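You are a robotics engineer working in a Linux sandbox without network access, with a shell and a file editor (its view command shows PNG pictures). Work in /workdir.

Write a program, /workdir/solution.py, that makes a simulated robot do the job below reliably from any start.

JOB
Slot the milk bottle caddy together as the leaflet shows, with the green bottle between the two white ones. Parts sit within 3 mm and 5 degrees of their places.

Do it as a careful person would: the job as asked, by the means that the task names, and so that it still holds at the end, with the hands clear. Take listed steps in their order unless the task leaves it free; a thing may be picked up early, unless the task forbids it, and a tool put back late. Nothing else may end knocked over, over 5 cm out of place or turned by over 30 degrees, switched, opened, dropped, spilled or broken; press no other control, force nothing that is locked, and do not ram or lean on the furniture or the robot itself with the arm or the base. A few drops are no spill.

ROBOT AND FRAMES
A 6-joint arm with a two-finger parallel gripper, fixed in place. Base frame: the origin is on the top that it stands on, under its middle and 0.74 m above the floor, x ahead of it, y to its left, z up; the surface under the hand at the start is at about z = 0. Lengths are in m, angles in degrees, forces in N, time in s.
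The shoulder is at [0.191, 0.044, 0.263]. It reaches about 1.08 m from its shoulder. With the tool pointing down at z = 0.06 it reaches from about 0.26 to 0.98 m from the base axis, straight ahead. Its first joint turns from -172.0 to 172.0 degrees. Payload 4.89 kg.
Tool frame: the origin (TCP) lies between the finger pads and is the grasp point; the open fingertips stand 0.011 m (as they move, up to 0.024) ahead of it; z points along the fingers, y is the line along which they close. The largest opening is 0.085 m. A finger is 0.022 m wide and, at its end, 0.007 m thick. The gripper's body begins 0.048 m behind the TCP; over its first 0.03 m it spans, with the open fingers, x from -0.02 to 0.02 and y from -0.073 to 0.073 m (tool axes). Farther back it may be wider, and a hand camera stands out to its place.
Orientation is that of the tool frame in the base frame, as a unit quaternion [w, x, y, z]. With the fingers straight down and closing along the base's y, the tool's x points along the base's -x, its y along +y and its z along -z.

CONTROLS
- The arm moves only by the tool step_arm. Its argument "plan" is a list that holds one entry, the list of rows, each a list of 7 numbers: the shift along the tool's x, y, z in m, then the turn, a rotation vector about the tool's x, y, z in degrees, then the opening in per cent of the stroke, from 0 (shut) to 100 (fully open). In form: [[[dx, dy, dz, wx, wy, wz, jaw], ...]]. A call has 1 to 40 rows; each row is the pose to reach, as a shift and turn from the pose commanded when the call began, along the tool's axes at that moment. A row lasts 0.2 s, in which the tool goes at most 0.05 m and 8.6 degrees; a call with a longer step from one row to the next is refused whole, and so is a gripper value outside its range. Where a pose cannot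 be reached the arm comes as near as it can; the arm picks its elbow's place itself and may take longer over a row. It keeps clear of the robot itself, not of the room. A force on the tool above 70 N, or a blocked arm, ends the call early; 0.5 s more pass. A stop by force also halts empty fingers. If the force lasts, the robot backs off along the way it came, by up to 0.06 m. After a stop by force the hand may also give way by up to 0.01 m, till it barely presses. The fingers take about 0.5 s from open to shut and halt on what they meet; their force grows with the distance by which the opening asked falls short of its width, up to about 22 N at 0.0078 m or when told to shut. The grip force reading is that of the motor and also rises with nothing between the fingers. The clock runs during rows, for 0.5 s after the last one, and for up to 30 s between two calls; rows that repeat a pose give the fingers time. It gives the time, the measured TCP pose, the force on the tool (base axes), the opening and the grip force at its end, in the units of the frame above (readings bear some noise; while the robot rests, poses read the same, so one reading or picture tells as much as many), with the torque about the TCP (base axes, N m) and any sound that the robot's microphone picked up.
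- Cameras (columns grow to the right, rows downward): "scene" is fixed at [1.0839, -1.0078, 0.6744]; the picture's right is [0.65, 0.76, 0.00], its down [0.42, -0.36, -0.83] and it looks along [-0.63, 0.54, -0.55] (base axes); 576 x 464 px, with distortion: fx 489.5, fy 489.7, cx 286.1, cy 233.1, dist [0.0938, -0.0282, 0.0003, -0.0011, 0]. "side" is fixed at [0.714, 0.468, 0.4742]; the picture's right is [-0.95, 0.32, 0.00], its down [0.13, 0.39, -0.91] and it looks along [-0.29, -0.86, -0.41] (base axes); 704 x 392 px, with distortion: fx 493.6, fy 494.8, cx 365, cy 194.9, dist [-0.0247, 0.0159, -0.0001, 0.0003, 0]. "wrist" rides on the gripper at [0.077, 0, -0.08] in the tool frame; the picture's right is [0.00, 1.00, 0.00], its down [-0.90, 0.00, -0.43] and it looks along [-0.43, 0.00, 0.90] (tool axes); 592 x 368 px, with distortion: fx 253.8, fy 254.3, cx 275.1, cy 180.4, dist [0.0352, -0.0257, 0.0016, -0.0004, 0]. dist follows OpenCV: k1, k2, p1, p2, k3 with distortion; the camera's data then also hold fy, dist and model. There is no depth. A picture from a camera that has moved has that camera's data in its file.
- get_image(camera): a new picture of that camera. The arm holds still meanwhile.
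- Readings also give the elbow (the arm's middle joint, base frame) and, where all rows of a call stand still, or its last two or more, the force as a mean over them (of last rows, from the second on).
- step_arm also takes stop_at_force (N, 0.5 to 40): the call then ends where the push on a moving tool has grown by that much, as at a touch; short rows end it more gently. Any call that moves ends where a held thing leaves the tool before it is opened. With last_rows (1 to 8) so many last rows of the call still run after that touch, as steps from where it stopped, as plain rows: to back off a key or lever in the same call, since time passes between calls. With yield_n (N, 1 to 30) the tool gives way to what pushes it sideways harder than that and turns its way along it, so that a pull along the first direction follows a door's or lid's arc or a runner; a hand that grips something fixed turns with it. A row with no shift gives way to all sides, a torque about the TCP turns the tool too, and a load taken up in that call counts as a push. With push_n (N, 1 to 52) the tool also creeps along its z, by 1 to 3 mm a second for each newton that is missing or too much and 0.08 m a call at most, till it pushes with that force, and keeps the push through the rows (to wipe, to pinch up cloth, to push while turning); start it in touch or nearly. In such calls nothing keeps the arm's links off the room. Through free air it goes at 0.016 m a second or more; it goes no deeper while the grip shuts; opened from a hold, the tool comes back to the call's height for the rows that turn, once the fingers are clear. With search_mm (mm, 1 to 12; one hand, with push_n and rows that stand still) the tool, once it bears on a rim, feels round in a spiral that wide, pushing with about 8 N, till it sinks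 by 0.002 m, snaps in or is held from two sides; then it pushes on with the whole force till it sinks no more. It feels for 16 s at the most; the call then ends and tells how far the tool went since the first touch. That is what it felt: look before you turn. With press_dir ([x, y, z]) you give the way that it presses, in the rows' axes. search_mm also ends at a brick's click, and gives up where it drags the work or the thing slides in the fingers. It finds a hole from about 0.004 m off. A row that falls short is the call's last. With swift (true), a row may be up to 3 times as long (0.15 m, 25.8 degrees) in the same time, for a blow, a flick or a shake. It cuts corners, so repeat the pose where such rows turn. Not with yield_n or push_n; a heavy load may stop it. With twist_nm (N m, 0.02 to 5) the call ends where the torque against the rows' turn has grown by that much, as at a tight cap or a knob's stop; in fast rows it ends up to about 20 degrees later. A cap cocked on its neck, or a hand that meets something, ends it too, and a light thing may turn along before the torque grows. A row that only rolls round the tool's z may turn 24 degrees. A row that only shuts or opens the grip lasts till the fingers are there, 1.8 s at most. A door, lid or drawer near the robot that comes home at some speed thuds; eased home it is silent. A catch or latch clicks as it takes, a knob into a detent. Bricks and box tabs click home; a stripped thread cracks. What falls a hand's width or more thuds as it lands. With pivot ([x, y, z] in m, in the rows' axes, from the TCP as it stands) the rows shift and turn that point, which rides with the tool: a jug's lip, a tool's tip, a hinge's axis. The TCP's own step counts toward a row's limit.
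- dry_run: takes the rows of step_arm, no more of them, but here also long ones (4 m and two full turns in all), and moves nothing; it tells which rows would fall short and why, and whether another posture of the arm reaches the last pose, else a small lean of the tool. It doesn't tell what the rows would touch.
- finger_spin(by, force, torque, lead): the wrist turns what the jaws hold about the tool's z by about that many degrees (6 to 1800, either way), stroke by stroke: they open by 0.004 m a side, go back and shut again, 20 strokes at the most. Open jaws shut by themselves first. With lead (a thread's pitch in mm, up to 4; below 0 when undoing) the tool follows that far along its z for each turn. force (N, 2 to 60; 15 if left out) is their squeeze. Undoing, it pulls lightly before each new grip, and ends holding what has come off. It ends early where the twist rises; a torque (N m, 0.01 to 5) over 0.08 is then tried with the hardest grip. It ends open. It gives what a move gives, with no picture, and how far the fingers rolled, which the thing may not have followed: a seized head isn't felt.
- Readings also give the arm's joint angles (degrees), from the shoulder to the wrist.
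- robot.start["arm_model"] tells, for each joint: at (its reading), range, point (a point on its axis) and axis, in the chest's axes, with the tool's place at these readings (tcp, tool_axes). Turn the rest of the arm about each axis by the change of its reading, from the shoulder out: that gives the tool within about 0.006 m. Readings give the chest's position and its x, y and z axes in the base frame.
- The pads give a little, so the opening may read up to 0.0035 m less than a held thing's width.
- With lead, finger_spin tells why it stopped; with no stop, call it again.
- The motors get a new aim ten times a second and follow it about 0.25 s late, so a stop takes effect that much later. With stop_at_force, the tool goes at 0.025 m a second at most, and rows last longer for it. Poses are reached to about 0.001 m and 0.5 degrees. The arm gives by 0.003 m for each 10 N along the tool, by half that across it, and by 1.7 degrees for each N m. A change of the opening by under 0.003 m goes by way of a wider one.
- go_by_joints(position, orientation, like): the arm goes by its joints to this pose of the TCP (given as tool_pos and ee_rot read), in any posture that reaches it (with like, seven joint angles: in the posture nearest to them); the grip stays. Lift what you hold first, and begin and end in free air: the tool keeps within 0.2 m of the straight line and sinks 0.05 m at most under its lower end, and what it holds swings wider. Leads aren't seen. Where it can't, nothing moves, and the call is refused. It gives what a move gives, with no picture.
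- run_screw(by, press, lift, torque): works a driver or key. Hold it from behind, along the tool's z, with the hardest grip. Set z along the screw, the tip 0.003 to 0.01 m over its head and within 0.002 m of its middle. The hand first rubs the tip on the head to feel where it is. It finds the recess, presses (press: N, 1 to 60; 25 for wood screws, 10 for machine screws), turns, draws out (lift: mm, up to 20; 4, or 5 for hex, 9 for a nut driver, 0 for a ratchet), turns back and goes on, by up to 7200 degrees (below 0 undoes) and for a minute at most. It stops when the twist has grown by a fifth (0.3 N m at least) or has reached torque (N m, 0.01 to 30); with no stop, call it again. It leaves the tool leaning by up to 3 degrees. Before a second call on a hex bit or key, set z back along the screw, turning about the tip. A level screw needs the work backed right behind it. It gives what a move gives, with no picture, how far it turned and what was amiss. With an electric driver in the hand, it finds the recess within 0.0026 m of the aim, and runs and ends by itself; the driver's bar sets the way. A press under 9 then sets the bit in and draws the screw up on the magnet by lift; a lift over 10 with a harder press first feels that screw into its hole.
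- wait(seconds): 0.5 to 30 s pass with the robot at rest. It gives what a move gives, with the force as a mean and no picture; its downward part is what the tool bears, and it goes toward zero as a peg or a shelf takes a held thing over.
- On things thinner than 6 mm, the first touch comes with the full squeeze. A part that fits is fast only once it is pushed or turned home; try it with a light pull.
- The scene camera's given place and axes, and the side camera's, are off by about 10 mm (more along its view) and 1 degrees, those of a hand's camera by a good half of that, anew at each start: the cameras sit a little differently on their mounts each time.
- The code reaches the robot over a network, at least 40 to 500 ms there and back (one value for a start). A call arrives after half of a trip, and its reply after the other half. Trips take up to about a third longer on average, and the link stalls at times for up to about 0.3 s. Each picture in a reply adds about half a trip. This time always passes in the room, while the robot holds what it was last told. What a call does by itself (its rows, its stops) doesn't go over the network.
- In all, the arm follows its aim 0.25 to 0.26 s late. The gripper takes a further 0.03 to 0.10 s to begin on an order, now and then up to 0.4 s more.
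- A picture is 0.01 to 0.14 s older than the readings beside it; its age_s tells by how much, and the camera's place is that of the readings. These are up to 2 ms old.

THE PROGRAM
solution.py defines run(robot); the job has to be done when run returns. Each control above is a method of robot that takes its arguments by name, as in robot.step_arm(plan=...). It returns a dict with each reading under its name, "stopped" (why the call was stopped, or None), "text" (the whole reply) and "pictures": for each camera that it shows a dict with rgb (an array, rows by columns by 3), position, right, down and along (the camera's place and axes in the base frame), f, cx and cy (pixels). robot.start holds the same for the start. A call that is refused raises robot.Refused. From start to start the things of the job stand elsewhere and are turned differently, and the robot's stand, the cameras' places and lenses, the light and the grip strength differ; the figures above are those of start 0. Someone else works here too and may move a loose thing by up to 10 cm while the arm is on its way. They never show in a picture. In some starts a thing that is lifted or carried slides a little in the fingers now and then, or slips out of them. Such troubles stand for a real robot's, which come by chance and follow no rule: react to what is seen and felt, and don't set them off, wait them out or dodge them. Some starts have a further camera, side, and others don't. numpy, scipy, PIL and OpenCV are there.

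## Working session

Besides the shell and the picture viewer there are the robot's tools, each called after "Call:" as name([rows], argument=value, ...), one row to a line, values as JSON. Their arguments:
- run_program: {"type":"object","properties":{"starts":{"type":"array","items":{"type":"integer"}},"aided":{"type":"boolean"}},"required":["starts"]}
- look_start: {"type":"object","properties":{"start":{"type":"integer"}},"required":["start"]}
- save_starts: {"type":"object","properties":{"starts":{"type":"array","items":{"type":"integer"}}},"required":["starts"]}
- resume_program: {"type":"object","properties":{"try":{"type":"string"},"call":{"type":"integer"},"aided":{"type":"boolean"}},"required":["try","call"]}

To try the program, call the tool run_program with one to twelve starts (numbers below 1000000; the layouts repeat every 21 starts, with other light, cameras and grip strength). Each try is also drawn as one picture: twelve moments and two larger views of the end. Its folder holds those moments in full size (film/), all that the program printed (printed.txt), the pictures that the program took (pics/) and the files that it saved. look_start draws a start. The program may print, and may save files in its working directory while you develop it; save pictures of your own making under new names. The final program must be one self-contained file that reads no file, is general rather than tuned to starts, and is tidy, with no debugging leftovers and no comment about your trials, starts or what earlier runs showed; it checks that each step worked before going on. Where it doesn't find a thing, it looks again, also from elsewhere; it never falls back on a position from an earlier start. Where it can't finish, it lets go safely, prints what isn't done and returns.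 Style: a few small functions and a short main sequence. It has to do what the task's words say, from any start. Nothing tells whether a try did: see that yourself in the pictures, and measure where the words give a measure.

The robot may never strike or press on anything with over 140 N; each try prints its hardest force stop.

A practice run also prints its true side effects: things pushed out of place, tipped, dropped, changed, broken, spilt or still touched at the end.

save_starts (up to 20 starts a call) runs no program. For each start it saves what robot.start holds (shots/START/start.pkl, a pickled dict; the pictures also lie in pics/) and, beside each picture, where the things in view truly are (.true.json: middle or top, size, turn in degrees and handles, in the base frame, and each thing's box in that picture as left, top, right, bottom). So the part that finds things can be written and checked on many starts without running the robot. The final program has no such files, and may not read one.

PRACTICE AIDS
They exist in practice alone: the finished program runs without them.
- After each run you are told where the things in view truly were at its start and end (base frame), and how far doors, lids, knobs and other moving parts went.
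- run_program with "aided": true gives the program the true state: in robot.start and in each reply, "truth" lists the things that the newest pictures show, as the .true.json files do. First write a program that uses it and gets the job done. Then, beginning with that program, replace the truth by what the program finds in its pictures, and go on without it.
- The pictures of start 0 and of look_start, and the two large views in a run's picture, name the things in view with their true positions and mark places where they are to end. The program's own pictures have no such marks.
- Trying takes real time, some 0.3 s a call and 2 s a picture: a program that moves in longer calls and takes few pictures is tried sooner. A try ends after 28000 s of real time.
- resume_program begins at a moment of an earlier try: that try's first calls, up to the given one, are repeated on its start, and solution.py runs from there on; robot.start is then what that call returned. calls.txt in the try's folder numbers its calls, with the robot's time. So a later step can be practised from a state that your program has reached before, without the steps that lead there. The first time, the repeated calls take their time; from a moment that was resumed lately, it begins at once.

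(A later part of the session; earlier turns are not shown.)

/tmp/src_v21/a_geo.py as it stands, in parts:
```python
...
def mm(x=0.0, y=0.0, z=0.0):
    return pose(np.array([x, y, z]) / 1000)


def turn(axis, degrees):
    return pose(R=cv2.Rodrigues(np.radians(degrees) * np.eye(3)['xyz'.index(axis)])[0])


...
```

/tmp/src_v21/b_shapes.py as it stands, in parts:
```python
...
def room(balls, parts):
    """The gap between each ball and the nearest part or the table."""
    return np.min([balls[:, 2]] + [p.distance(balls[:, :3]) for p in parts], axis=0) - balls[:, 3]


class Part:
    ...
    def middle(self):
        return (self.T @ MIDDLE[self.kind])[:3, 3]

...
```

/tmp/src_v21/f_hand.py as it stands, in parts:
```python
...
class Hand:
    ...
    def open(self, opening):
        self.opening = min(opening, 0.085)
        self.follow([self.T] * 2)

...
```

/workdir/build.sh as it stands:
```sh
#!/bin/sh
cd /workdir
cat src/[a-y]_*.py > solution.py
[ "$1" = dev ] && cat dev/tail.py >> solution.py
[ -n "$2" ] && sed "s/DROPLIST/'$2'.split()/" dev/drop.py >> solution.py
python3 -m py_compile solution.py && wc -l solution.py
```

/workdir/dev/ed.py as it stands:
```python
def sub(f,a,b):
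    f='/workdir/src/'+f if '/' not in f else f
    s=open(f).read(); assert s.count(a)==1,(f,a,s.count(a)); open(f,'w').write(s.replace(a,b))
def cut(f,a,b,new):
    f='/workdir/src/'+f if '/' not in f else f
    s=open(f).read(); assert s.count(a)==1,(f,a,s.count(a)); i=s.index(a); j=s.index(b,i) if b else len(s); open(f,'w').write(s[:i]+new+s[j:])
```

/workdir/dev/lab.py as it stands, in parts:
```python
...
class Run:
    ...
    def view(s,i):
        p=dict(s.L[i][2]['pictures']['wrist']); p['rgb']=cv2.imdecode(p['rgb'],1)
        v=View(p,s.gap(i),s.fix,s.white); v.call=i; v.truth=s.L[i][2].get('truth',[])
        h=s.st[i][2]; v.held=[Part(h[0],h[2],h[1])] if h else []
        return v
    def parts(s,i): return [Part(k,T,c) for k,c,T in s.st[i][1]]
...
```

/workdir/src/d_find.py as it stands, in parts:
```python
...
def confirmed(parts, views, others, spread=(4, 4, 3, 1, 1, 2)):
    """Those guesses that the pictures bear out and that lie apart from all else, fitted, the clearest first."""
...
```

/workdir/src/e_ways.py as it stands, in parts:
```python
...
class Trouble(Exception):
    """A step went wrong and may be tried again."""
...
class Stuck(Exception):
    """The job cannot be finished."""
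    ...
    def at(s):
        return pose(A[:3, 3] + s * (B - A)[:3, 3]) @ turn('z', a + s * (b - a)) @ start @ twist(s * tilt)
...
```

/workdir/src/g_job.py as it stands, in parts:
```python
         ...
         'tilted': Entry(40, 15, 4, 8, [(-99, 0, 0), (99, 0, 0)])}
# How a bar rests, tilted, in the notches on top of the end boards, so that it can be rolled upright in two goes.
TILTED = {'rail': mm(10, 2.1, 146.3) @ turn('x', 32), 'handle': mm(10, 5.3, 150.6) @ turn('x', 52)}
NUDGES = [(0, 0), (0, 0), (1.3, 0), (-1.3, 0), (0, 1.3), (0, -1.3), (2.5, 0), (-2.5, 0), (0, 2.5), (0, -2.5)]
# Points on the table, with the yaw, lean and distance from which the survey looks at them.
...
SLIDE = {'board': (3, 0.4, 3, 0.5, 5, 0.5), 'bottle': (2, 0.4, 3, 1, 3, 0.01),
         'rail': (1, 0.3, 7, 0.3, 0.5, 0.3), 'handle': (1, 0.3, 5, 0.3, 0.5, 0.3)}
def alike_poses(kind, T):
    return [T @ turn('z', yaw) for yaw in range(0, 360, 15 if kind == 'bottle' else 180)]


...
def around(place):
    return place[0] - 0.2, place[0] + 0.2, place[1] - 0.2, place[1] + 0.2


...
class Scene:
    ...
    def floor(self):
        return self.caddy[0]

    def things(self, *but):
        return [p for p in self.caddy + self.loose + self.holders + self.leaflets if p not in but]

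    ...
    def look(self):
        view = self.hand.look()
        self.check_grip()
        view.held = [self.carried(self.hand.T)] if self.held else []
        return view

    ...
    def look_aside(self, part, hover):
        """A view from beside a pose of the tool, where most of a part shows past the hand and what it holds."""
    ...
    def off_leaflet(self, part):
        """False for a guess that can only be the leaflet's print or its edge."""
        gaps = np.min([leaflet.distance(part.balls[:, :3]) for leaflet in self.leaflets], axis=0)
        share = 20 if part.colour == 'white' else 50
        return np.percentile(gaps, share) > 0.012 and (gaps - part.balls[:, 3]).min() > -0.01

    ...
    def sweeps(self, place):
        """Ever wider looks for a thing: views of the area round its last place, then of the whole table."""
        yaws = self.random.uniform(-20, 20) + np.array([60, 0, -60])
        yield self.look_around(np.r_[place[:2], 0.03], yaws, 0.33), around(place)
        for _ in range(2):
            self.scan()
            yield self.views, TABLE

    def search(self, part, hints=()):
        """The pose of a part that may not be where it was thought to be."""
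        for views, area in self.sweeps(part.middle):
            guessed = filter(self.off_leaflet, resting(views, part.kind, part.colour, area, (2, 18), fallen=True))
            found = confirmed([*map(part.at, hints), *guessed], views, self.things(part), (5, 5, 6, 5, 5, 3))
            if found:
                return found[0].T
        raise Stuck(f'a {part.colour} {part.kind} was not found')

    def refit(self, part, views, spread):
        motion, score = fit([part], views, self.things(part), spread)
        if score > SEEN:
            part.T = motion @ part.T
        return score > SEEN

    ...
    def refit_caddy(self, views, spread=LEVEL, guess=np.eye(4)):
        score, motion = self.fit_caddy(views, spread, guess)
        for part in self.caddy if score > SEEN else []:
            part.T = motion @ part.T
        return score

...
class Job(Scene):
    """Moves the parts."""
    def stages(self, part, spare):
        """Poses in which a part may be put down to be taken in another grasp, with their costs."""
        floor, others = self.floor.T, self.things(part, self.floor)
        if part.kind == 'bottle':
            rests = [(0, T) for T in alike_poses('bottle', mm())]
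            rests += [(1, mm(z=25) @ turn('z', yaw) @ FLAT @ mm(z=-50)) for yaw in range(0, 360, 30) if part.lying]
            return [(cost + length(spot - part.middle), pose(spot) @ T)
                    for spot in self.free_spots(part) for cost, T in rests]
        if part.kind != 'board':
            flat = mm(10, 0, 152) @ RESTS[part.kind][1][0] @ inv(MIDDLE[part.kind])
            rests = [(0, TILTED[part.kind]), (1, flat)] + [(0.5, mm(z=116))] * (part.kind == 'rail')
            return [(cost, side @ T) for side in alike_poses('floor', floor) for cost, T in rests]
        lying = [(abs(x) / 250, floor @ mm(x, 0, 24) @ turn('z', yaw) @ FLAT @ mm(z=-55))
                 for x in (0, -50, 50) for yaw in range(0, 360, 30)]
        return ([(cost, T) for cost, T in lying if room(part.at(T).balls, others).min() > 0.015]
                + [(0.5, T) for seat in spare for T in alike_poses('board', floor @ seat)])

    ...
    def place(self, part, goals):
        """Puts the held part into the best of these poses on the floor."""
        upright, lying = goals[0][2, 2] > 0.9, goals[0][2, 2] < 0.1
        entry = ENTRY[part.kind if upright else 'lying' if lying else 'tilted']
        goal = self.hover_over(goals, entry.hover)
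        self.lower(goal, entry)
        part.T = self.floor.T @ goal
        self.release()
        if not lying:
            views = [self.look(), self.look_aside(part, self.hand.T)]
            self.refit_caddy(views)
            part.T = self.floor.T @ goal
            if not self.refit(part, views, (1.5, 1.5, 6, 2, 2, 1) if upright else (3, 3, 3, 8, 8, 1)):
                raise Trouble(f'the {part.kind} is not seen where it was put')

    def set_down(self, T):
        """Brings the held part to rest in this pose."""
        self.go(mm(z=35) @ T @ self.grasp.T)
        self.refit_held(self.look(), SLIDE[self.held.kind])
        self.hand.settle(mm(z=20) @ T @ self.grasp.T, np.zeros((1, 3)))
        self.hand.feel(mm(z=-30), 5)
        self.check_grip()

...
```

View /tmp/m1.png

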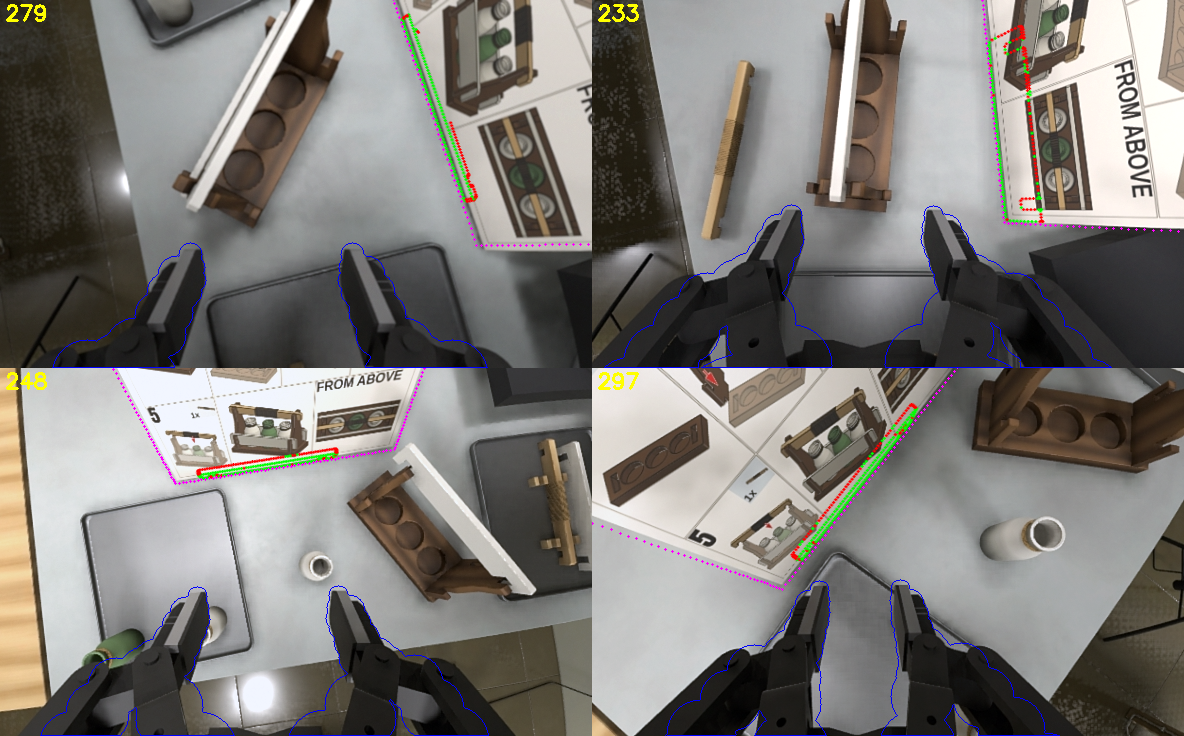

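```bash
cd /workdir; cat > /tmp/e1.py <<'EOF'
exec(open('dev/ed.py').read())
cut('g_job.py',"# How a bar rests, tilted","NUDGES = [","""# A fallen bar is rolled upright in two goes. In between it is left tilted in the notches on top of the end boards,
# where it may slip down.
TILTED = {'rail': mm(10, 2.1, 146.3) @ turn('x', 32), 'handle': mm(10, 5.3, 150.6) @ turn('x', 52)}
SLIPPED = [mm(x, 0, 137) @ turn('x', tilt) for x in (-10, 10) for tilt in (-20, 0, 20)]
""")
cut('g_job.py',"            found = confirmed([*map(part.at, hints)","        raise Stuck(f'a {part.colour}","""            for found in confirmed([*map(part.at, hints), *guessed], views, self.things(part), (5, 5, 6, 5, 5, 3)):
                if self.off_leaflet(found) and room(found.balls, self.things(part, *self.leaflets)).min() < 0.009:
                    return found.T
""")
cut('g_job.py',"        if not lying:\n            views","    def set_down","""        if not lying:
            views = [self.look(), self.look_aside(part, self.hand.T)]
            self.refit_caddy(views)
            part.T = self.floor.T @ goal
            if not upright:
                part.T = self.search(part, self.perches(part), views)
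            elif not self.refit(part, views, (1.5, 1.5, 6, 2, 2, 1)):
                raise Trouble(f'the {part.kind} is not seen in its seat')

""")
EOF
python3 /tmp/e1.py; grep -n "def search" -B10 -A10 src/g_job.py
```

```text
196-        self.spots = [p.middle * (1, 1, 0) + 0.003 * UP for p in self.loose if p.kind == 'board']
197-
198-    def sweeps(self, place):
199-        """Ever wider looks for a thing: views of the area round its last place, then of the whole table."""
200-        yaws = self.random.uniform(-20, 20) + np.array([60, 0, -60])
201-        yield self.look_around(np.r_[place[:2], 0.03], yaws, 0.33), around(place)
202-        for _ in range(2):
203-            self.scan()
204-            yield self.views, TABLE
205-
206:    def search(self, part, hints=()):
207-        """The pose of a part that may not be where it was thought to be."""
208-        for views, area in self.sweeps(part.middle):
209-            guessed = filter(self.off_leaflet, resting(views, part.kind, part.colour, area, (2, 18), fallen=True))
210-            for found in confirmed([*map(part.at, hints), *guessed], views, self.things(part), (5, 5, 6, 5, 5, 3)):
211-                if self.off_leaflet(found) and room(found.balls, self.things(part, *self.leaflets)).min() < 0.009:
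212-                    return found.T
213-        raise Stuck(f'a {part.colour} {part.kind} was not found')
214-
215-    def refit(self, part, views, spread):
216-        motion, score = fit([part], views, self.things(part), spread)
```

```bash
cd /workdir; cat > /tmp/e1.py <<'EOF'
exec(open('dev/ed.py').read())
cut('g_job.py',"# A fallen bar is rolled upright","NUDGES = [","""# Where a bar is left, in the notches on top of the end boards, to be taken in another grasp; and where it may slip to.
# Left tilted there, a bar that lay flat is rolled upright in two goes.
PERCHES = {'rail': [mm(10, 2.1, 146.3) @ turn('x', 32), mm(z=116)], 'handle': [mm(10, 5.3, 150.6) @ turn('x', 52)]}
SLIPPED = [mm(10, 0, 137) @ turn('x', tilt) for tilt in (-20, 0, 20)]
""")
cut('g_job.py',"        if part.kind != 'board':\n            flat","        lying = [(abs(x)","""        if part.kind in PERCHES:
            return [(0.5, side @ T) for side in alike_poses('floor', floor) for T in PERCHES[part.kind]]
""")
cut('g_job.py',"        if not lying:\n            views","    def set_down","""        if upright:
            views = [self.look(), self.look_aside(part, self.hand.T)]
            self.refit_caddy(views)
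            part.T = self.floor.T @ goal
            if not self.refit(part, views, (1.5, 1.5, 6, 2, 2, 1)):
                raise Trouble(f'the {part.kind} is not seen in its seat')
        elif not lying:
            part.T = self.search(part)

""")
sub('g_job.py','''thought to be."""
        for views, area in self.sweeps(part.middle):''','''thought to be."""
        if part.kind in PERCHES and len(self.caddy) > 2:
            perches = PERCHES[part.kind] + SLIPPED
            hints = [*hints] + [side @ T for side in alike_poses('floor', self.floor.T) for T in perches]
        for views, area in self.sweeps(part.middle):''')
EOF
python3 /tmp/e1.py; awk 'length>120' src/*.py; ./build.sh dev "rail rail handle"
cat > /tmp/fp2.py <<'EOF'
exec(open('/workdir/dev/lab.py').read())
for run,call,v in (('033_start14',283,(279,281,283)),('033_start12',237,(233,235,237)),('033_start19',241,(237,239,241)),('033_start19',278,(274,276,278))):
    A=Run(run); ps=A.parts(v[0]); J=Job.__new__(Job); J.leaflets=[p for p in ps if p.kind=='leaflet']; J.holders=[p for p in ps if p.kind in('tray','blocks')]
    J.caddy=ps[:3]; J.loose=[p for p in ps[3:] if p.kind in SLIDE]; V=[A.view(i) for i in v]
    r=max((p for p in J.loose if p.kind=='rail'),key=lambda p:p.middle[2] if call!=278 else -p.middle[1])
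    J.sweeps=lambda place:[(V,around(J.floor.middle))]; t=time.time()
    try: T=J.search(r); S=inv(J.floor.T)@T; print(run,S[:3,3]*1000,np.degrees(np.arccos(S[2,2])),time.time()-t,[(t['centre'],t['tilt']) for t in V[0].truth if t['name']=='caddy side rail'],r.at(T).middle)
    except Stuck as e: print(run,e)
EOF
OMP_NUM_THREADS=1 python3 /tmp/fp2.py
```

```text
1516 solution.py
033_start14 [-10.38  -2.46 136.73] 19.53765007587703 23.093658208847046 [([0.434, -0.476, 0.05], 0), ([0.398, -0.458, 0.156], 20)] [ 0.4  -0.46  0.16]
033_start12 [-10.19  -1.63 135.2 ] 0.32711279116527864 19.97881007194519 [([0.289, -0.43, 0.156], 0), ([0.339, -0.045, 0.024], 0)] [ 0.29 -0.43  0.16]
033_start19 [-10.4   -2.21 136.02] 0.02118426776355086 17.53057026863098 [([0.337, -0.377, 0.156], 0), ([0.338, -0.045, 0.024], 0)] [ 0.34 -0.38  0.16]
033_start19 [-10.17  -0.67 135.78] 17.74265164276093 12.23884916305542 [([0.334, -0.371, 0.156], 20), ([0.338, -0.045, 0.024], 0)] [ 0.33 -0.37  0.15]
```

Call:
run_program(starts=[14,12,19], aided=true)

```text
start 14: the program ran to its end; ended at 1158 s after 554 calls; force stops 0; side effects: none; picture: runs/034_start14/film.png
truly, at the start (base frame, m): caddy floor middle [0.409, -0.453, 0.009], turned -132.0 degrees; caddy end board middle [0.36, -0.841, 0.01], turned 103.0 degrees; caddy side rail middle [0.383, -0.146, 0.024], turned 179.0 degrees; caddy end board middle [0.332, -0.716, 0.01], turned 103.0 degrees; caddy side rail middle [0.384, -0.086, 0.024], turned 179.0 degrees; caddy handle middle [0.415, -0.113, 0.015], turned -179.0 degrees; white milk bottle middle [0.488, -0.649, 0.054], turned 165.0 degrees; green milk bottle middle [0.517, -0.827, 0.054], turned -167.0 degrees; white milk bottle middle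 [0.48, -0.761, 0.054], turned 129.0 degrees; caddy leaflet middle [0.082, -0.444, 0.133], turned 91.0 degrees; caddy board tray middle [0.405, -0.765, 0.007], turned 103.0 degrees; caddy rail tray middle [0.383, -0.126, 0.009], turned 89.0 degrees
truly, at the end (base frame, m): caddy floor middle [0.41, -0.454, 0.009], turned -132.0 degrees; caddy end board middle [0.476, -0.381, 0.079], turned -42.0 degrees; caddy side rail middle [0.435, -0.477, 0.05], turned -132.0 degrees; caddy end board middle [0.343, -0.528, 0.079], turned -42.0 degrees; caddy side rail middle [0.385, -0.432, 0.05], turned -132.0 degrees; caddy handle middle [0.41, -0.455, 0.138], turned -132.0 degrees; white milk bottle middle [0.369, -0.498, 0.056], turned -132.0 degrees; green milk bottle middle [0.41, -0.455, 0.056], turned -165.0 degrees; white milk bottle middle [0.451, -0.409, 0.056], turned 102.0 degrees; caddy board tray middle [0.405, -0.765, 0.007], turned 103.0 degrees; caddy leaflet middle [0.082, -0.444, 0.133], turned 91.0 degrees
Trying again: the rail slipped out of the fingers.
Trying again: the rail slipped out of the fingers.
Trying again: the handle slipped out of the fingers.
The caddy is together.
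calls 555 t 1157 cpu 367

start 12: the program ran to its end; ended at 1202 s after 581 calls; force stops 0; side effects: none; picture: runs/034_start12/film.png
truly, at the start (base frame, m): caddy floor middle [0.29, -0.42, 0.009], turned 70.0 degrees; caddy end board middle [0.28, -0.853, 0.01], turned 83.0 degrees; caddy side rail middle [0.324, -0.103, 0.024], turned 166.0 degrees; caddy end board middle [0.296, -0.726, 0.01], turned 83.0 degrees; caddy side rail middle [0.339, -0.045, 0.024], turned 166.0 degrees; caddy handle middle [0.468, -0.425, 0.011], turned -114.0 degrees; white milk bottle middle [0.464, -0.711, 0.054], turned -84.0 degrees; green milk bottle middle [0.415, -0.891, 0.054], turned 79.0 degrees; white milk bottle middle [0.443, -0.809, 0.054], turned 173.0 degrees; caddy leaflet middle [-0.005, -0.427, 0.133], turned 79.0 degrees; caddy board tray middle [0.349, -0.797, 0.007], turned 83.0 degrees
truly, at the end (base frame, m): caddy floor middle [0.29, -0.422, 0.009], turned 70.0 degrees; caddy end board middle [0.325, -0.329, 0.079], turned -20.0 degrees; caddy side rail middle [0.259, -0.41, 0.05], turned 70.0 degrees; caddy end board middle [0.256, -0.515, 0.079], turned 160.0 degrees; caddy side rail middle [0.322, -0.433, 0.05], turned -110.0 degrees; caddy handle middle [0.291, -0.422, 0.138], turned -110.0 degrees; white milk bottle middle [0.27, -0.478, 0.056], turned -21.0 degrees; green milk bottle middle [0.291, -0.421, 0.056], turned 74.0 degrees; white milk bottle middle [0.312, -0.366, 0.056], turned -162.0 degrees; caddy board tray middle [0.349, -0.797, 0.007], turned 83.0 degrees; caddy leaflet middle [-0.005, -0.427, 0.133], turned 79.0 degrees
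Trying again: the rail slipped out of the fingers.
Trying again: the rail does not go in.
Trying again: the bottle is not where it was.
Trying again: the handle slipped out of the fingers.
The caddy is together.
calls 582 t 1202 cpu 383

start 19: the program ran to its end; ended at 1222 s after 564 calls; force stops 0; side effects: none; picture: runs/034_start19/film.png
truly, at the start (base frame, m): caddy floor middle [0.345, -0.371, 0.009], turned 30.0 degrees; caddy end board middle [0.305, -0.894, 0.01], turned 93.0 degrees; caddy side rail middle [0.338, -0.105, 0.024], turned -180.0 degrees; caddy end board middle [0.298, -0.767, 0.01], turned 93.0 degrees; caddy side rail middle [0.338, -0.045, 0.024], turned -180.0 degrees; caddy handle middle [0.322, -0.079, 0.015], turned -1.0 degrees; white milk bottle middle [0.373, -0.556, 0.05], turned -13.0 degrees; green milk bottle middle [0.462, -0.907, 0.054], turned -177.0 degrees; white milk bottle middle [0.445, -0.753, 0.054], turned -116.0 degrees; caddy rail tray middle [0.338, -0.085, 0.009], turned 90.0 degrees
truly, at the end (base frame, m): caddy floor middle [0.346, -0.372, 0.009], turned 30.0 degrees; caddy end board middle [0.432, -0.322, 0.079], turned -60.0 degrees; caddy side rail middle [0.363, -0.401, 0.05], turned 30.0 degrees; caddy end board middle [0.261, -0.422, 0.079], turned 120.0 degrees; caddy side rail middle [0.329, -0.343, 0.05], turned -150.0 degrees; caddy handle middle [0.346, -0.372, 0.138], turned 30.0 degrees; white milk bottle middle [0.294, -0.403, 0.056], turned 31.0 degrees; green milk bottle middle [0.345, -0.373, 0.056], turned -147.0 degrees; white milk bottle middle [0.398, -0.341, 0.056], turned -96.0 degrees; caddy leaflet middle [0.077, -0.578, 0.133], turned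 91.0 degrees; caddy board tray middle [0.363, -0.827, 0.007], turned 93.0 degrees
Trying again: the rail slipped out of the fingers.
Trying again: the rail had to be drawn into the open.
Trying again: the rail slipped out of the fingers.
Trying again: stopped in row 8: the held thing left the tool; the commanded pose is now the measured one.
Trying again: the handle slipped out of the fingers.
The caddy is together.
calls 565 t 1222 cpu 448
```

```bash
cd /workdir; cp -r src /tmp/src_v22; for s in 14 12 19; do echo "=== $s"; awk '/DROPPED/{f=1} f' runs/034_start$s/trace.txt | grep "DROPPED\|search ->\|raised\|drag ->\|SOUND\|stop" | cut -c1-130; done; awk '/DROPPED/{f=1} f' runs/034_start12/trace.txt | sed -n 4,52p | grep -v "refit_caddy\|settle" | cut -c1-150
```

```text
=== 14
[184 317] DROPPED rail
[198 357] search -> rail err [ 1.   0.7 -0.1] yaw 0.3 tilt 67.4/67
[233 439] search -> rail err [ 0.5  0.  -0.6] yaw -0.2 tilt 0.2/0
[279 537] DROPPED rail
[293 576] search -> rail err [ 1.3  0.4 -0.1] yaw -0.1 tilt 89.2/90
[327 667] search -> rail err [ 1.3  0.8 -0.4] yaw -0.1 tilt 19.3/20
[470 980] DROPPED handle
[484 1019] search -> handle err [ 0.9  0.3 -0.6] yaw -0.0 tilt 88.5/90
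[514 1078] search -> handle err [ 1.2  0.8 -0.2] yaw -0.3 tilt 51.0/53
=== 12
[147 267] DROPPED rail
[161 307] search -> rail err [-0.8 -0.7  0.5] yaw -0.2 tilt 85.6/85
[191 388] search -> rail err [-1.2 -0.7 -0.7] yaw 0.1 tilt 0.4/0
[230 467] DROPPED rail
[348 651] search -> rail err [-0.5 -0.   0.4] yaw 0.5 tilt 0.4/0
[383 755] pick raised Trouble('the bottle is not where it was')
[398 800] search -> bottle err [-0.6 -0.1  0.5] yaw 0.0 tilt 0.2/0
[501 1037] DROPPED handle
[515 1068] search -> handle err [-0.5  0.2 -0.1] yaw 0.4 tilt 90.1/90
[551 1135] search -> handle err [-1.4  0.1 -0.5] yaw -0.2 tilt 51.4/52
=== 19
[148 270] DROPPED rail
[162 308] search -> rail err [-0.7 -0.8 -0.2] yaw 0.3 tilt 60.4/63
[171 357] drag -> [ 291.2 -273.    12.5]
[185 392] search -> rail err [-1.2 -0.9  0.3] yaw -0.2 tilt 89.0/90
[216 482] search -> rail err [-0.4  0.2 -0.3] yaw 0.1 tilt 0.1/0
[264 578] DROPPED rail
[278 615] search -> rail err [-1.3 -0.4 -0.3] yaw -0.1 tilt 88.3/90
[292 657]    stop stopped in row 8: the held thing left the tool; the commanded pose is now the measured one [0.5, -0.4, -0.3]
[307 698] search -> rail err [-1.  -0.5  0.2] yaw -0.4 tilt 95.0/97
[343 784] search -> rail err [-1.1  0.1 -0.8] yaw 0.2 tilt 18.7/20
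[482 1067] DROPPED handle
[496 1100] search -> handle err [-0.8 -0.4  0.1] yaw 0.2 tilt 88.7/90
[525 1154] search -> handle err [-1.1 -0.1 -1. ] yaw 0.2 tilt 50.3/51
[155 282] find_caddy -> floor err [-0.5 -0.7 -0.1] yaw 0.0 tilt 0.0/0
[155 282] search white rail
[161 307] search -> rail err [-0.8 -0.7  0.5] yaw -0.2 tilt 85.6/85
[161 307] plan -> rail cost 6.16 g[10] stage True
[161 307] pick ==== white rail
[166 339] refit -> 0.54 d[ 0.4  0.1 -0.2] r0.3 rail err [-0.4 -0.6  0.2] yaw -0.3 tilt 85.3/85
[168 344] feel left [-0.3  0.3  0. ] r [ 0.  -0.   0.1] gap 0.0557
[170 345] refit_held -> 0.54 d[-0.1  0.6 -0. ] r0.3 rail err [-0.3 -0.2  0.3] yaw -0.3 tilt 85.3/85 n 1
[176 360] refit_held -> 0.33 d[0.2 0.  0. ] r0.1 rail err [ 0.1 -0.2 -0.2] yaw 0.1 tilt 32.1/32 n 1
[178 362] refit_held -> 0.36 d[ 0.1 -0.1  0.1] r0.0 rail err [-0.4 -1.2  0.2] yaw 0.1 tilt 32.0/32 n 1
[182 369] feel left [ 0.3 -0.   3.6] r [0.2 0.1 0. ] gap 0.0401
[184 372] search white rail
[191 388] search -> rail err [-1.2 -0.7 -0.7] yaw 0.1 tilt 0.4/0
[191 388] plan -> rail cost 1.28 g[0] stage False
[191 388] pick ==== white rail
[196 413] refit -> 0.61 d[ 0.4 -1.1  2.6] r0.1 rail err [-0.8 -1.9  1.9] yaw 0.1 tilt 0.5/0
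[198 417] feel left [ 1.1 -0.5 -0.2] r [-0.1  0.1  0. ] gap 0.0236
[200 418] refit_held -> 0.46 d[ 0.3 -0.1 -0. ] r0.1 rail err [-0.9 -2.2  1.7] yaw 0.1 tilt 0.5/0 n 1
[205 426] refit_held -> 0.45 d[ 0.1 -0.  -1.8] r0.0 rail err [-0.6 -1.6 -0.1] yaw 0.1 tilt 0.2/0 n 1
[207 428] refit_held -> 0.49 d[ 0.1 -0.   0.7] r0.1 rail err [-1.1 -1.6  0.2] yaw 0.1 tilt 0.1/0 n 1
[209 435] feel left [ 0.  -0.4  7.9] r [ 0. -0.  0.] gap 0.0078
[214 440] refit -> 0.70 d[ 0.2  0.5 -1. ] r0.5 rail err [-0.7 -0.8 -1. ] yaw 0.1 tilt 0.5/0
[214 440] plan -> rail cost 1.29 g[14] stage False
[214 440] plan -> rail cost 1.29 g[14] stage False
[214 440] pick ==== white rail
[219 452] refit -> 0.54 d[0.8 0.6 1. ] r0.5 rail err [ 0.7 -0.6  1.1] yaw -0.4 tilt 0.4/0
[224 459] feel left [-0.1  0.6 -0.2] r [ 0. -0. -0.] gap 0.0239
[226 460] refit_held -> 0.37 d[ 0.1  0.2 -0. ] r0.2 rail err [ 0.5 -0.9  1.4] yaw -0.3 tilt 0.7/1 n 1
[230 467] DROPPED rail
[235 477] refit_held -> 0.32 d[ -0.1   0.1 -11.7] r0.1 rail err [ 0.4  3.2 10.9] yaw -0.3 tilt 0.2/5 n 1
[237 479] refit_held -> 0.43 d[-0.   0.  -8.4] r0.3 rail err [0.8 2.9 2.4] yaw -0.6 tilt 0.3/5 n 1
[244 488] feel left [ 0.4  0.1 29.4] r [-0.1  0.2 -0.1] gap 0.008
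[247 491] refit_held -> 0.47 d[-0.   0.1 -2. ] r0.1 rail err [ 0.3  3.9 -0.6] yaw 0.4 tilt 0.3/1 n 1
[254 500] feel left [ 0.4 -0.9 26.8] r [-0.3 -0.2 -0.1] gap 0.008
```

Call:
run_program(starts=[8,3,6,15,1,10], aided=true)

```text
start 8: the program ran to its end; ended at 1548 s after 953 calls; force stops 0; side effects: none; picture: runs/035_start8/film.png
truly, at the start (base frame, m): caddy floor middle [0.265, -0.415, 0.009], turned -88.0 degrees; caddy end board middle [0.281, -0.832, 0.01], turned 90.0 degrees; caddy side rail middle [0.376, -0.09, 0.024], turned 178.0 degrees; caddy end board middle [0.281, -0.704, 0.01], turned 90.0 degrees; caddy side rail middle [0.379, -0.03, 0.024], turned 178.0 degrees; caddy handle middle [0.4, 0.034, 0.015], turned 179.0 degrees; white milk bottle middle [0.382, -0.569, 0.05], turned -127.0 degrees; green milk bottle middle [0.451, -0.774, 0.054], turned 124.0 degrees; white milk bottle middle [0.454, -0.662, 0.054], turned 16.0 degrees; caddy leaflet middle [0.028, -0.5, 0.133], turned 102.0 degrees; caddy board tray middle [0.342, -0.768, 0.007], turned 90.0 degrees
truly, at the end (base frame, m): caddy floor middle [0.266, -0.414, 0.009], turned -88.0 degrees; caddy end board middle [0.269, -0.513, 0.079], turned -178.0 degrees; caddy side rail middle [0.233, -0.415, 0.05], turned 92.0 degrees; caddy end board middle [0.262, -0.314, 0.079], turned -178.0 degrees; caddy side rail middle [0.299, -0.412, 0.05], turned -88.0 degrees; caddy handle middle [0.266, -0.416, 0.147], turned 92.0 degrees; white milk bottle middle [0.268, -0.474, 0.056], turned -140.0 degrees; green milk bottle middle [0.266, -0.414, 0.056], turned 97.0 degrees; white milk bottle middle [0.263, -0.354, 0.056], turned 78.0 degrees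; caddy leaflet middle [0.028, -0.5, 0.133], turned 102.0 degrees; caddy board tray middle [0.342, -0.768, 0.007], turned 90.0 degrees
Trying again: the rail slipped out of the fingers.
Trying again: the rail slipped out of the fingers.
Trying again: the bottle is not where it was.
Trying again: the handle slipped out of the fingers.
STUCK the oak handle did not go into its seat
The caddy is together.
calls 954 t 1548 cpu 334

start 3: the program ran to its end; ended at 1290 s after 593 calls; force stops 0; side effects: none; picture: runs/035_start3/film.png
truly, at the start (base frame, m): caddy floor middle [0.317, -0.443, 0.009], turned 29.0 degrees; caddy end board middle [0.344, -0.87, 0.01], turned 86.0 degrees; caddy side rail middle [0.418, -0.155, 0.024], turned -174.0 degrees; caddy end board middle [0.352, -0.742, 0.01], turned 86.0 degrees; caddy side rail middle [0.412, -0.095, 0.024], turned -174.0 degrees; caddy handle middle [0.406, -0.041, 0.015], turned -161.0 degrees; white milk bottle middle [0.495, -0.557, 0.05], turned -122.0 degrees; green milk bottle middle [0.498, -0.902, 0.054], turned 176.0 degrees; white milk bottle middle [0.505, -0.72, 0.054], turned 42.0 degrees; caddy rail tray middle [0.416, -0.135, 0.009], turned 96.0 degrees
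truly, at the end (base frame, m): caddy floor middle [0.318, -0.444, 0.009], turned 29.0 degrees; caddy end board middle [0.404, -0.396, 0.079], turned -61.0 degrees; caddy side rail middle [0.334, -0.473, 0.05], turned -151.0 degrees; caddy end board middle [0.231, -0.492, 0.079], turned 119.0 degrees; caddy side rail middle [0.302, -0.415, 0.05], turned -151.0 degrees; caddy handle middle [0.318, -0.444, 0.138], turned -151.0 degrees; white milk bottle middle [0.265, -0.474, 0.056], turned -121.0 degrees; green milk bottle middle [0.318, -0.445, 0.056], turned 175.0 degrees; white milk bottle middle [0.37, -0.416, 0.056], turned 71.0 degrees; caddy leaflet middle [0.051, -0.502, 0.133], turned 98.0 degrees; caddy board tray middle [0.409, -0.81, 0.007], turned 86.0 degrees
Trying again: the rail slipped out of the fingers.
Trying again: the rail slipped out of the fingers.
Trying again: stopped in row 4: the held thing left the tool; the commanded pose is now the measured one.
Trying again: the rail had to be drawn into the open.
Trying again: stopped in row 11: the held thing left the tool; the commanded pose is now the measured one.
Trying again: the handle slipped out of the fingers.
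Trying again: the handle had to be drawn into the open.
The caddy is together.
calls 594 t 1289 cpu 394

start 6: the program ran to its end; ended at 1616 s after 720 calls; force stops 0; side effects: none; picture: runs/035_start6/film.png
truly, at the start (base frame, m): caddy floor middle [0.323, -0.436, 0.009], turned -111.0 degrees; caddy end board middle [0.31, -0.895, 0.01], turned 91.0 degrees; caddy side rail middle [0.334, -0.106, 0.024], turned 170.0 degrees; caddy end board middle [0.308, -0.767, 0.01], turned 91.0 degrees; caddy side rail middle [0.345, -0.047, 0.024], turned 170.0 degrees; caddy handle middle [0.323, -0.173, 0.015], turned 170.0 degrees; white milk bottle middle [0.464, -0.743, 0.054], turned -179.0 degrees; green milk bottle middle [0.467, -0.913, 0.054], turned -179.0 degrees; white milk bottle middle [0.486, -0.815, 0.054], turned -87.0 degrees; caddy leaflet middle [0.004, -0.441, 0.133], turned 92.0 degrees
truly, at the end (base frame, m): caddy floor middle [0.324, -0.436, 0.009], turned -111.0 degrees; caddy end board middle [0.36, -0.344, 0.079], turned -21.0 degrees; caddy side rail middle [0.329, -0.106, 0.008], turned 170.0 degrees; caddy end board middle [0.288, -0.529, 0.079], turned 159.0 degrees; caddy side rail middle [0.293, -0.425, 0.05], turned 69.0 degrees; caddy handle middle [0.324, -0.436, 0.138], turned -111.0 degrees; white milk bottle middle [0.301, -0.493, 0.056], turned 176.0 degrees; green milk bottle middle [0.323, -0.437, 0.056], turned 174.0 degrees; white milk bottle middle [0.346, -0.381, 0.056], turned 141.0 degrees; caddy board tray middle [0.37, -0.829, 0.007], turned 91.0 degrees; caddy leaflet middle [0.004, -0.441, 0.133], turned 92.0 degrees
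Trying again: the rail slipped out of the fingers.
Trying again: the rail had to be drawn into the open.
Trying again: the rail had to be drawn into the open.
Trying again: the rail had to be drawn into the open.
Trying again: a rail nearby has been moved.
Trying again: a handle nearby has been moved.
Trying again: the rail had to be drawn into the open.
Trying again: the rail had to be drawn into the open.
STUCK the white rail did not go into its seat
Trying again: a handle nearby has been moved.
Trying again: the rail slipped out of the fingers.
Trying again: a handle nearby has been moved.
Trying again: the bottle is not where it was.
Trying again: stopped in row 4: the held thing left the tool; the commanded pose is now the measured one.
Trying again: the handle slipped out of the fingers.
The caddy is together.
calls 721 t 1616 cpu 587

start 15: the program ran to its end; ended at 1042 s after 530 calls; force stops 0; side effects: none; picture: runs/035_start15/film.png
truly, at the start (base frame, m): caddy floor middle [0.451, -0.347, 0.009], turned 17.0 degrees; caddy end board middle [0.342, -0.814, 0.01], turned 88.0 degrees; caddy side rail middle [0.402, -0.116, 0.024], turned -178.0 degrees; caddy end board middle [0.346, -0.686, 0.01], turned 88.0 degrees; caddy side rail middle [0.4, -0.056, 0.024], turned -178.0 degrees; caddy handle middle [0.353, -0.212, 0.016], turned 3.0 degrees; white milk bottle middle [0.521, -0.564, 0.05], turned -92.0 degrees; green milk bottle middle [0.479, -0.836, 0.054], turned -165.0 degrees; white milk bottle middle [0.508, -0.697, 0.054], turned -59.0 degrees; caddy rail tray middle [0.401, -0.096, 0.009], turned 92.0 degrees; caddy leaflet middle [0.087, -0.468, 0.133], turned 94.0 degrees
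truly, at the end (base frame, m): caddy floor middle [0.451, -0.348, 0.009], turned 17.0 degrees; caddy end board middle [0.546, -0.319, 0.079], turned -73.0 degrees; caddy side rail middle [0.441, -0.316, 0.05], turned -163.0 degrees; caddy end board middle [0.356, -0.376, 0.079], turned 107.0 degrees; caddy side rail middle [0.461, -0.38, 0.05], turned 17.0 degrees; caddy handle middle [0.451, -0.348, 0.138], turned -163.0 degrees; white milk bottle middle [0.393, -0.364, 0.056], turned -104.0 degrees; green milk bottle middle [0.45, -0.347, 0.056], turned -179.0 degrees; white milk bottle middle [0.509, -0.33, 0.056], turned -58.0 degrees; caddy board tray middle [0.405, -0.751, 0.007], turned 88.0 degrees; caddy leaflet middle [0.087, -0.468, 0.133], turned 94.0 degrees
Trying again: stopped in row 4: the held thing left the tool; the commanded pose is now the measured one.
Trying again: the rail slipped out of the fingers.
Trying again: the rail slipped out of the fingers.
Trying again: the handle slipped out of the fingers.
The caddy is together.
calls 531 t 1042 cpu 305

start 1: the program ran to its end; ended at 1345 s after 606 calls; force stops 0; side effects: none; picture: runs/035_start1/film.png
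truly, at the start (base frame, m): caddy floor middle [0.365, -0.35, 0.009], turned 143.0 degrees; caddy end board middle [0.331, -0.831, 0.01], turned 85.0 degrees; caddy side rail middle [0.405, -0.073, 0.024], turned -172.0 degrees; caddy end board middle [0.342, -0.704, 0.01], turned 85.0 degrees; caddy side rail middle [0.397, -0.013, 0.024], turned -172.0 degrees; caddy handle middle [0.414, -0.14, 0.015], turned -172.0 degrees; white milk bottle middle [0.488, -0.687, 0.054], turned -114.0 degrees; green milk bottle middle [0.46, -0.859, 0.054], turned 22.0 degrees; white milk bottle middle [0.492, -0.782, 0.054], turned 175.0 degrees; caddy leaflet middle [0.053, -0.505, 0.133], turned 94.0 degrees
truly, at the end (base frame, m): caddy floor middle [0.364, -0.349, 0.009], turned 143.0 degrees; caddy end board middle [0.284, -0.29, 0.079], turned 53.0 degrees; caddy side rail middle [0.344, -0.375, 0.05], turned -37.0 degrees; caddy end board middle [0.443, -0.408, 0.079], turned -126.0 degrees; caddy side rail middle [0.409, -0.089, 0.008], turned -173.0 degrees; caddy handle middle [0.364, -0.349, 0.138], turned 144.0 degrees; white milk bottle middle [0.413, -0.384, 0.056], turned -151.0 degrees; green milk bottle middle [0.364, -0.348, 0.056], turned 15.0 degrees; white milk bottle middle [0.315, -0.312, 0.056], turned 139.0 degrees; caddy rail tray middle [0.407, -0.028, 0.009], turned 97.0 degrees
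Trying again: the rail slipped out of the fingers.
Trying again: the rail slipped out of the fingers.
Trying again: stopped in row 8: the held thing left the tool; the commanded pose is now the measured one.
Trying again: the rail had to be drawn into the open.
Trying again: the rail had to be drawn into the open.
Trying again: a handle nearby has been moved.
Trying again: the rail had to be drawn into the open.
Trying again: the rail had to be drawn into the open.
Trying again: a handle nearby has been moved.
STUCK the white rail did not go into its seat
Trying again: the handle slipped out of the fingers.
The caddy is together.
calls 607 t 1344 cpu 447

start 10: the program ran to its end; ended at 2518 s after 1275 calls; force stops 0; side effects: none; picture: runs/035_start10/film.png
truly, at the start (base frame, m): caddy floor middle [0.329, -0.411, 0.009], turned 63.0 degrees; caddy end board middle [0.352, -0.846, 0.01], turned 90.0 degrees; caddy side rail middle [0.395, -0.085, 0.024], turned -177.0 degrees; caddy end board middle [0.351, -0.718, 0.01], turned 90.0 degrees; caddy side rail middle [0.392, -0.026, 0.024], turned -177.0 degrees; caddy handle middle [0.382, -0.122, 0.015], turned -171.0 degrees; white milk bottle middle [0.526, -0.518, 0.05], turned -150.0 degrees; green milk bottle middle [0.508, -0.866, 0.054], turned -180.0 degrees; white milk bottle middle [0.492, -0.708, 0.054], turned 83.0 degrees; caddy rail tray middle [0.394, -0.066, 0.009], turned 93.0 degrees
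truly, at the end (base frame, m): caddy floor middle [0.334, -0.414, 0.009], turned 60.0 degrees; caddy end board middle [0.385, -0.328, 0.079], turned -30.0 degrees; caddy side rail middle [0.363, -0.431, 0.05], turned -121.0 degrees; caddy end board middle [0.284, -0.499, 0.079], turned 150.0 degrees; caddy side rail middle [0.367, -0.721, 0.03], turned 64.0 degrees; caddy handle middle [0.335, -0.414, 0.138], turned -121.0 degrees; white milk bottle middle [0.304, -0.465, 0.056], turned -76.0 degrees; green milk bottle middle [0.334, -0.415, 0.056], turned -165.0 degrees; white milk bottle middle [0.365, -0.361, 0.056], turned 122.0 degrees; caddy board tray middle [0.413, -0.782, 0.007], turned 90.0 degrees; caddy leaflet middle [0.064, -0.588, 0.133], turned 93.0 degrees
Trying again: the board is not where it was.
Trying again: the rail slipped out of the fingers.
Trying again: the rail slipped out of the fingers.
Trying again: stopped in row 9: the held thing left the tool; the commanded pose is now the measured one.
Trying again: the rail does not go in.
Trying again: the rail does not go in.
Trying again: the rail does not go in.
Trying again: the rail does not go in.
Trying again: the rail does not go in.
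Trying again: the rail does not go in.
STUCK the white rail did not go into its seat
Trying again: the handle slipped out of the fingers.
The caddy is together.
calls 1276 t 2517 cpu 484
```

```bash
cd /workdir; echo == 8; awk '/DROPPED handle/{f=1} f' runs/035_start8/trace.txt | grep -v "refit_caddy\|settle" | sed -n 4,30p | cut -c1-140; echo == 10; awk '/DROPPED rail/{n++} n>1' runs/035_start10/trace.txt | grep -v "refit_caddy\|settle" | sed -n 4,40p | cut -c1-140
```

```text
== 8
[471 900] search oak handle
[477 920] search -> handle err [ 1.4  0.2 -0.9] yaw -0.3 tilt 0.7/180
[477 920] plan -> handle cost 1.10 g[0] stage False
[477 920] pick ==== oak handle
[482 935] refit -> 0.55 d[1.  1.  0.4] r1.0 handle err [ 2.4  1.2 -0.5] yaw -0.2 tilt 0.5/180
[490 944] feel left [0.7 0.9 0.7] r [-0.  0. -0.] gap 0.0281
[492 946] refit_held -> 0.45 d[ 0.   0.1 -0. ] r0.1 handle err [ 2.1  1.  -0.6] yaw -0.1 tilt 0.5/180 n 1
[497 958] refit_held -> 0.32 d[ 0.1 -0.1 -1.3] r0.1 handle err [ 0.7 -1.4 -1.6] yaw 0.4 tilt 0.4/180 n 1
[499 959] refit_held -> 0.25 d[ 0.  -0.1  0.5] r0.0 handle err [ 0.4 -1.7 -2.5] yaw 0.4 tilt 0.3/179 n 1
[504 967] feel left [ 0.2 -0.7 14.4] r [-0.3 -0.   0. ] gap 0.0123
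[507 969] refit_held -> 0.25 d[0.1 0.  0.2] r0.1 handle err [ 0.4 -1.8 -1.8] yaw 0.0 tilt 0.3/179 n 1
[516 980] feel left [-0.3  0.  14.3] r [-0.3 -0.3  0.1] gap 0.0123
[521 985] refit -> 0.49 d[ 0.2 -0.1  5.6] r0.7 handle err [ 0.7 -1.9 -3.2] yaw 0.2 tilt 0.7/180
[521 985] plan -> handle cost 1.09 g[0] stage False
[521 985] pick ==== oak handle
[526 990] refit -> 0.51 d[0.1 0.5 1.1] r0.2 handle err [ 0.8 -1.4 -2.1] yaw 0.2 tilt 0.7/180
[529 995] feel left [0.4 0.7 1. ] r [ 0.  0. -0.] gap 0.0281
[531 996] refit_held -> 0.26 d[-0.  0.  0.] r0.1 handle err [ 0.  -1.4 -1.8] yaw 0.2 tilt 0.8/180 n 1
[536 1004] refit_held -> 0.32 d[0.1 0.  0.1] r0.1 handle err [ 0.5 -1.1 -1.7] yaw 0.2 tilt 0.2/179 n 1
[538 1005] refit_held -> 0.26 d[ 0.  -0.   0.6] r0.0 handle err [ 0.6 -0.9 -2.2] yaw 0.2 tilt 0.2/179 n 1
[541 1011] feel left [ 0.5 -0.8 13.7] r [-0.4  0.1 -0.2] gap 0.0119
[544 1013] refit_held -> 0.24 d[ 0.  -0.   0.4] r0.0 handle err [ 1.  -1.2 -1.8] yaw 0.2 tilt 0.2/179 n 1
[552 1023] feel left [ 0.1 -0.7 14.3] r [-0.1 -0.1 -0. ] gap 0.0119
[557 1029] refit -> 0.49 d[ 0.2 -0.1  5.7] r1.0 handle err [ 0.8 -1.  -3.1] yaw 0.1 tilt 1.0/180
[557 1029] plan -> handle cost 1.09 g[0] stage False
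[557 1029] pick ==== oak handle
[562 1034] refit -> 0.51 d[-0.1  0.3  0.9] r0.0 handle err [ 0.7 -0.7 -2.1] yaw 0.2 tilt 1.0/180
== 10
[241 525] search white rail
[247 550] search -> rail err [-0.6  0.3  0.4] yaw 0.3 tilt 97.1/99
[247 550] plan -> rail cost 5.26 g[8] stage True
[247 550] pick ==== white rail
[252 578] refit -> 0.41 d[-0.3  0.3 -0.4] r0.3 rail err [-1.   0.6 -0. ] yaw 0.3 tilt 97.4/99
[255 585] feel left [-0.5  1.1  0.2] r [ 0. -0.  0.] gap 0.0561
[257 587] refit_held -> 0.46 d[0.1 0.3 0.1] r0.3 rail err [-1.4  0.3  0.3] yaw 0.4 tilt 97.1/99 n 1
[263 605]    stop stopped in row 9: the held thing left the tool; the commanded pose is now the measured one [-0.7, 0.1, -0.3]
[263 605]    SOUND ['heard: thud']
[263 605] let_go 
[272 626] find_caddy -> floor err [-1.2  0.2  0.1] yaw 0.1 tilt 0.0/0
[272 626] search white rail
[278 652] search -> rail err [-3.1 -2.9  0. ] yaw -0.5 tilt 0.2/180
[278 652] plan -> rail cost 1.28 g[0] stage False
[278 652] pick ==== white rail
[283 683] refit -> 0.43 d[ 2.6  2.9 -0.8] r0.4 rail err [-0.5  0.  -0.8] yaw -0.6 tilt 0.2/180
[287 691] feel left [-0.9  0.9 -0.2] r [-0.  0. -0.] gap 0.024
[289 692] refit_held -> 0.31 d[-0.1  0.1  0. ] r0.1 rail err [-1.4  0.8 -1. ] yaw 0.3 tilt 0.3/180 n 1
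[297 713] refit_held -> 0.21 d[-0.   0.   0.7] r0.0 rail err [-1.5  0.6 -1.1] yaw 0.2 tilt 0.3/180 n 1
[299 715] refit_held -> 0.26 d[-0.   0.   0.7] r0.0 rail err [-0.9  0.3 -1.3] yaw -0.2 tilt 0.3/180 n 1
[307 728] feel left [ 0.7  0.9 26.2] r [-0.6  0.3 -0.1] gap 0.0079
[310 731] refit_held -> 0.25 d[-0.   0.   0.7] r0.0 rail err [-1.3 -0.  -1.2] yaw 0.3 tilt 0.3/180 n 1
[318 744] feel left [ 0.2  0.  25.7] r [-0.3  0.3 -0.1] gap 0.0079
[321 746] refit_held -> 0.26 d[-0.   0.   0.7] r0.0 rail err [-1.3  0.5 -0.5] yaw 0.3 tilt 0.3/179 n 1
[330 760] feel left [ 0.  -0.1 26. ] r [-0.2  0.   0. ] gap 0.0079
[333 763] refit_held -> 0.27 d[-0.   0.   0.5] r0.0 rail err [-1.5  0.4 -1.3] yaw 0.1 tilt 0.2/180 n 1
[335 770] feel left [-0.8 -0.6 26.2] r [ 0.   0.2 -0. ] gap 0.0079
[338 772] refit_held -> 0.26 d[-0.   0.   0.6] r0.0 rail err [-0.5 -0.  -1.2] yaw 0.1 tilt 0.3/180 n 1
[343 782] feel left [-0.1 -0.6 26. ] r [-0.4  0.3 -0.1] gap 0.0079
[346 785] refit_held -> 0.25 d[-0.   0.   0.7] r0.0 rail err [-0.6 -0.3 -0.9] yaw 0.1 tilt 0.0/180 n 1
[352 795] feel left [-0.4  0.  31.4] r [-0.  0.  0.] gap 0.0079
[355 798] refit_held -> 0.24 d[ 0.  -0.  -3.9] r0.0 rail err [-1.   0.4  3.8] yaw 0.1 tilt 0.0/180 n 1
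[365 812] feel left [-1.2 -1.  31.3] r [-0.3  0.2  0.1] gap 0.0079
[368 814] refit_held -> 0.24 d[ 0.  -0.  -3.9] r0.0 rail err [-1.4 -0.4  4.9] yaw 0.0 tilt 0.3/179 n 1
[373 823] feel left [ 0.3 -0.1 31.3] r [-0.6  0.3 -0.1] gap 0.0079
[376 826] refit_held -> 0.26 d[ 0.  -0.1 -3.1] r0.0 rail err [-0.7 -0.1  4.6] yaw -0.5 tilt 0.1/180 n 1
[386 838] feel left [ 0.1 -0.1 51. ] r [-0.1  0.1 -0. ] gap 0.0079
```

```bash
cd /workdir; awk '/DROPPED rail/{n++} n>0' runs/035_start6/trace.txt | grep "search ->\|drag \|plan" | head -22 | cut -c1-120;  awk '/DROPPED rail/{n++} n>1' runs/035_start1/trace.txt | grep "search ->\|drag \|plan\|stop" | head -14 | cut -c1-120; cat dev/show.py
```

```text
[168 290] search -> rail err [0.  0.  0.6] yaw 0.4 tilt 88.7/90
[168 290] plan -> rail cost inf g[0] stage False
[168 290] drag white rail [ 359.  -149.     8.6]
[177 330] drag -> [ 320.  -126.7    8. ]
[191 364] search -> rail err [-0.1 -0.4  0.1] yaw 0.0 tilt 90.2/90
[191 364] plan -> rail cost inf g[0] stage False
[191 364] drag white rail [ 328.9 -136.4    8.1]
[200 406] drag -> [328.8 -91.3   7.6]
[214 442] search -> rail err [-0.2  0.3  0.3] yaw 0.1 tilt 89.8/90
[214 442] plan -> rail cost inf g[0] stage False
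[214 442] drag white rail [ 328.8 -128.7    8.3]
[223 485] drag -> [328.8 -83.7   8.3]
[237 518] search -> rail err [-0.3 -0.1 -0.1] yaw 0.1 tilt 89.2/90
[237 518] plan -> rail cost 5.39 g[26] stage True
[250 576] search -> rail err [ 0.7  0.4 -0.2] yaw 0.1 tilt 0.2/0
[264 630] search -> rail err [-0.5  0.1 -0. ] yaw 0.1 tilt 90.4/90
[264 630] plan -> rail cost 5.38 g[10] stage True
[275 665] search -> handle err [ 0.7 -0.4 -0.2] yaw -0.5 tilt 0.4/0
[289 704] search -> rail err [-0.3  0.   0.5] yaw 0.1 tilt 90.6/90
[289 704] plan -> rail cost inf g[0] stage False
[289 704] drag white rail [ 328.7 -121.     8.5]
[298 737] drag -> [329.  -75.7   8.4]
[262 516] search -> rail err [-0.4 -0.4 -0.7] yaw -0.0 tilt 65.5/65
[262 516] plan -> rail cost 5.55 g[8] stage True
[274 554]    stop stopped in row 8: the held thing left the tool; the commanded pose is now the measured one [-0.2, 0.6,
[289 598] search -> rail err [-0.4 -1.2 -0.3] yaw -0.4 tilt 91.9/90
[289 598] plan -> rail cost inf g[0] stage False
[289 598] drag white rail [ 402.6 -116.2    7.7]
[298 642] drag -> [402.9 -70.7   8.4]
[312 676] search -> rail err [ 0.2 -1.1 -0.1] yaw -0.4 tilt 90.7/90
[312 676] plan -> rail cost inf g[0] stage False
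[312 676] drag white rail [ 404.2 -102.1    7.9]
[321 716] drag -> [404.5 -56.9   8.2]
[335 747] search -> rail err [ 0.  -1.1 -0.3] yaw 0.4 tilt 90.6/90
[335 747] plan -> rail cost inf g[0] stage False
[335 747] drag white rail [405.  -95.1   7.7]
exec(open('/workdir/dev/lab.py').read())
R=Run(sys.argv[1]); ims=[]; k=float(sys.argv[3]) if len(sys.argv)>3 else 1
for i in eval(sys.argv[2]):
    v=R.view(i); v.held=[]
    ims.append(draw(v,R.fitted(i) or R.parts(i),k=k) if len(sys.argv)<5 else draw(v,[],k=k,mask=False))
sheet(ims,1 if k>=2 or len(ims)==1 else 2 if len(ims)<7 else 3)
```

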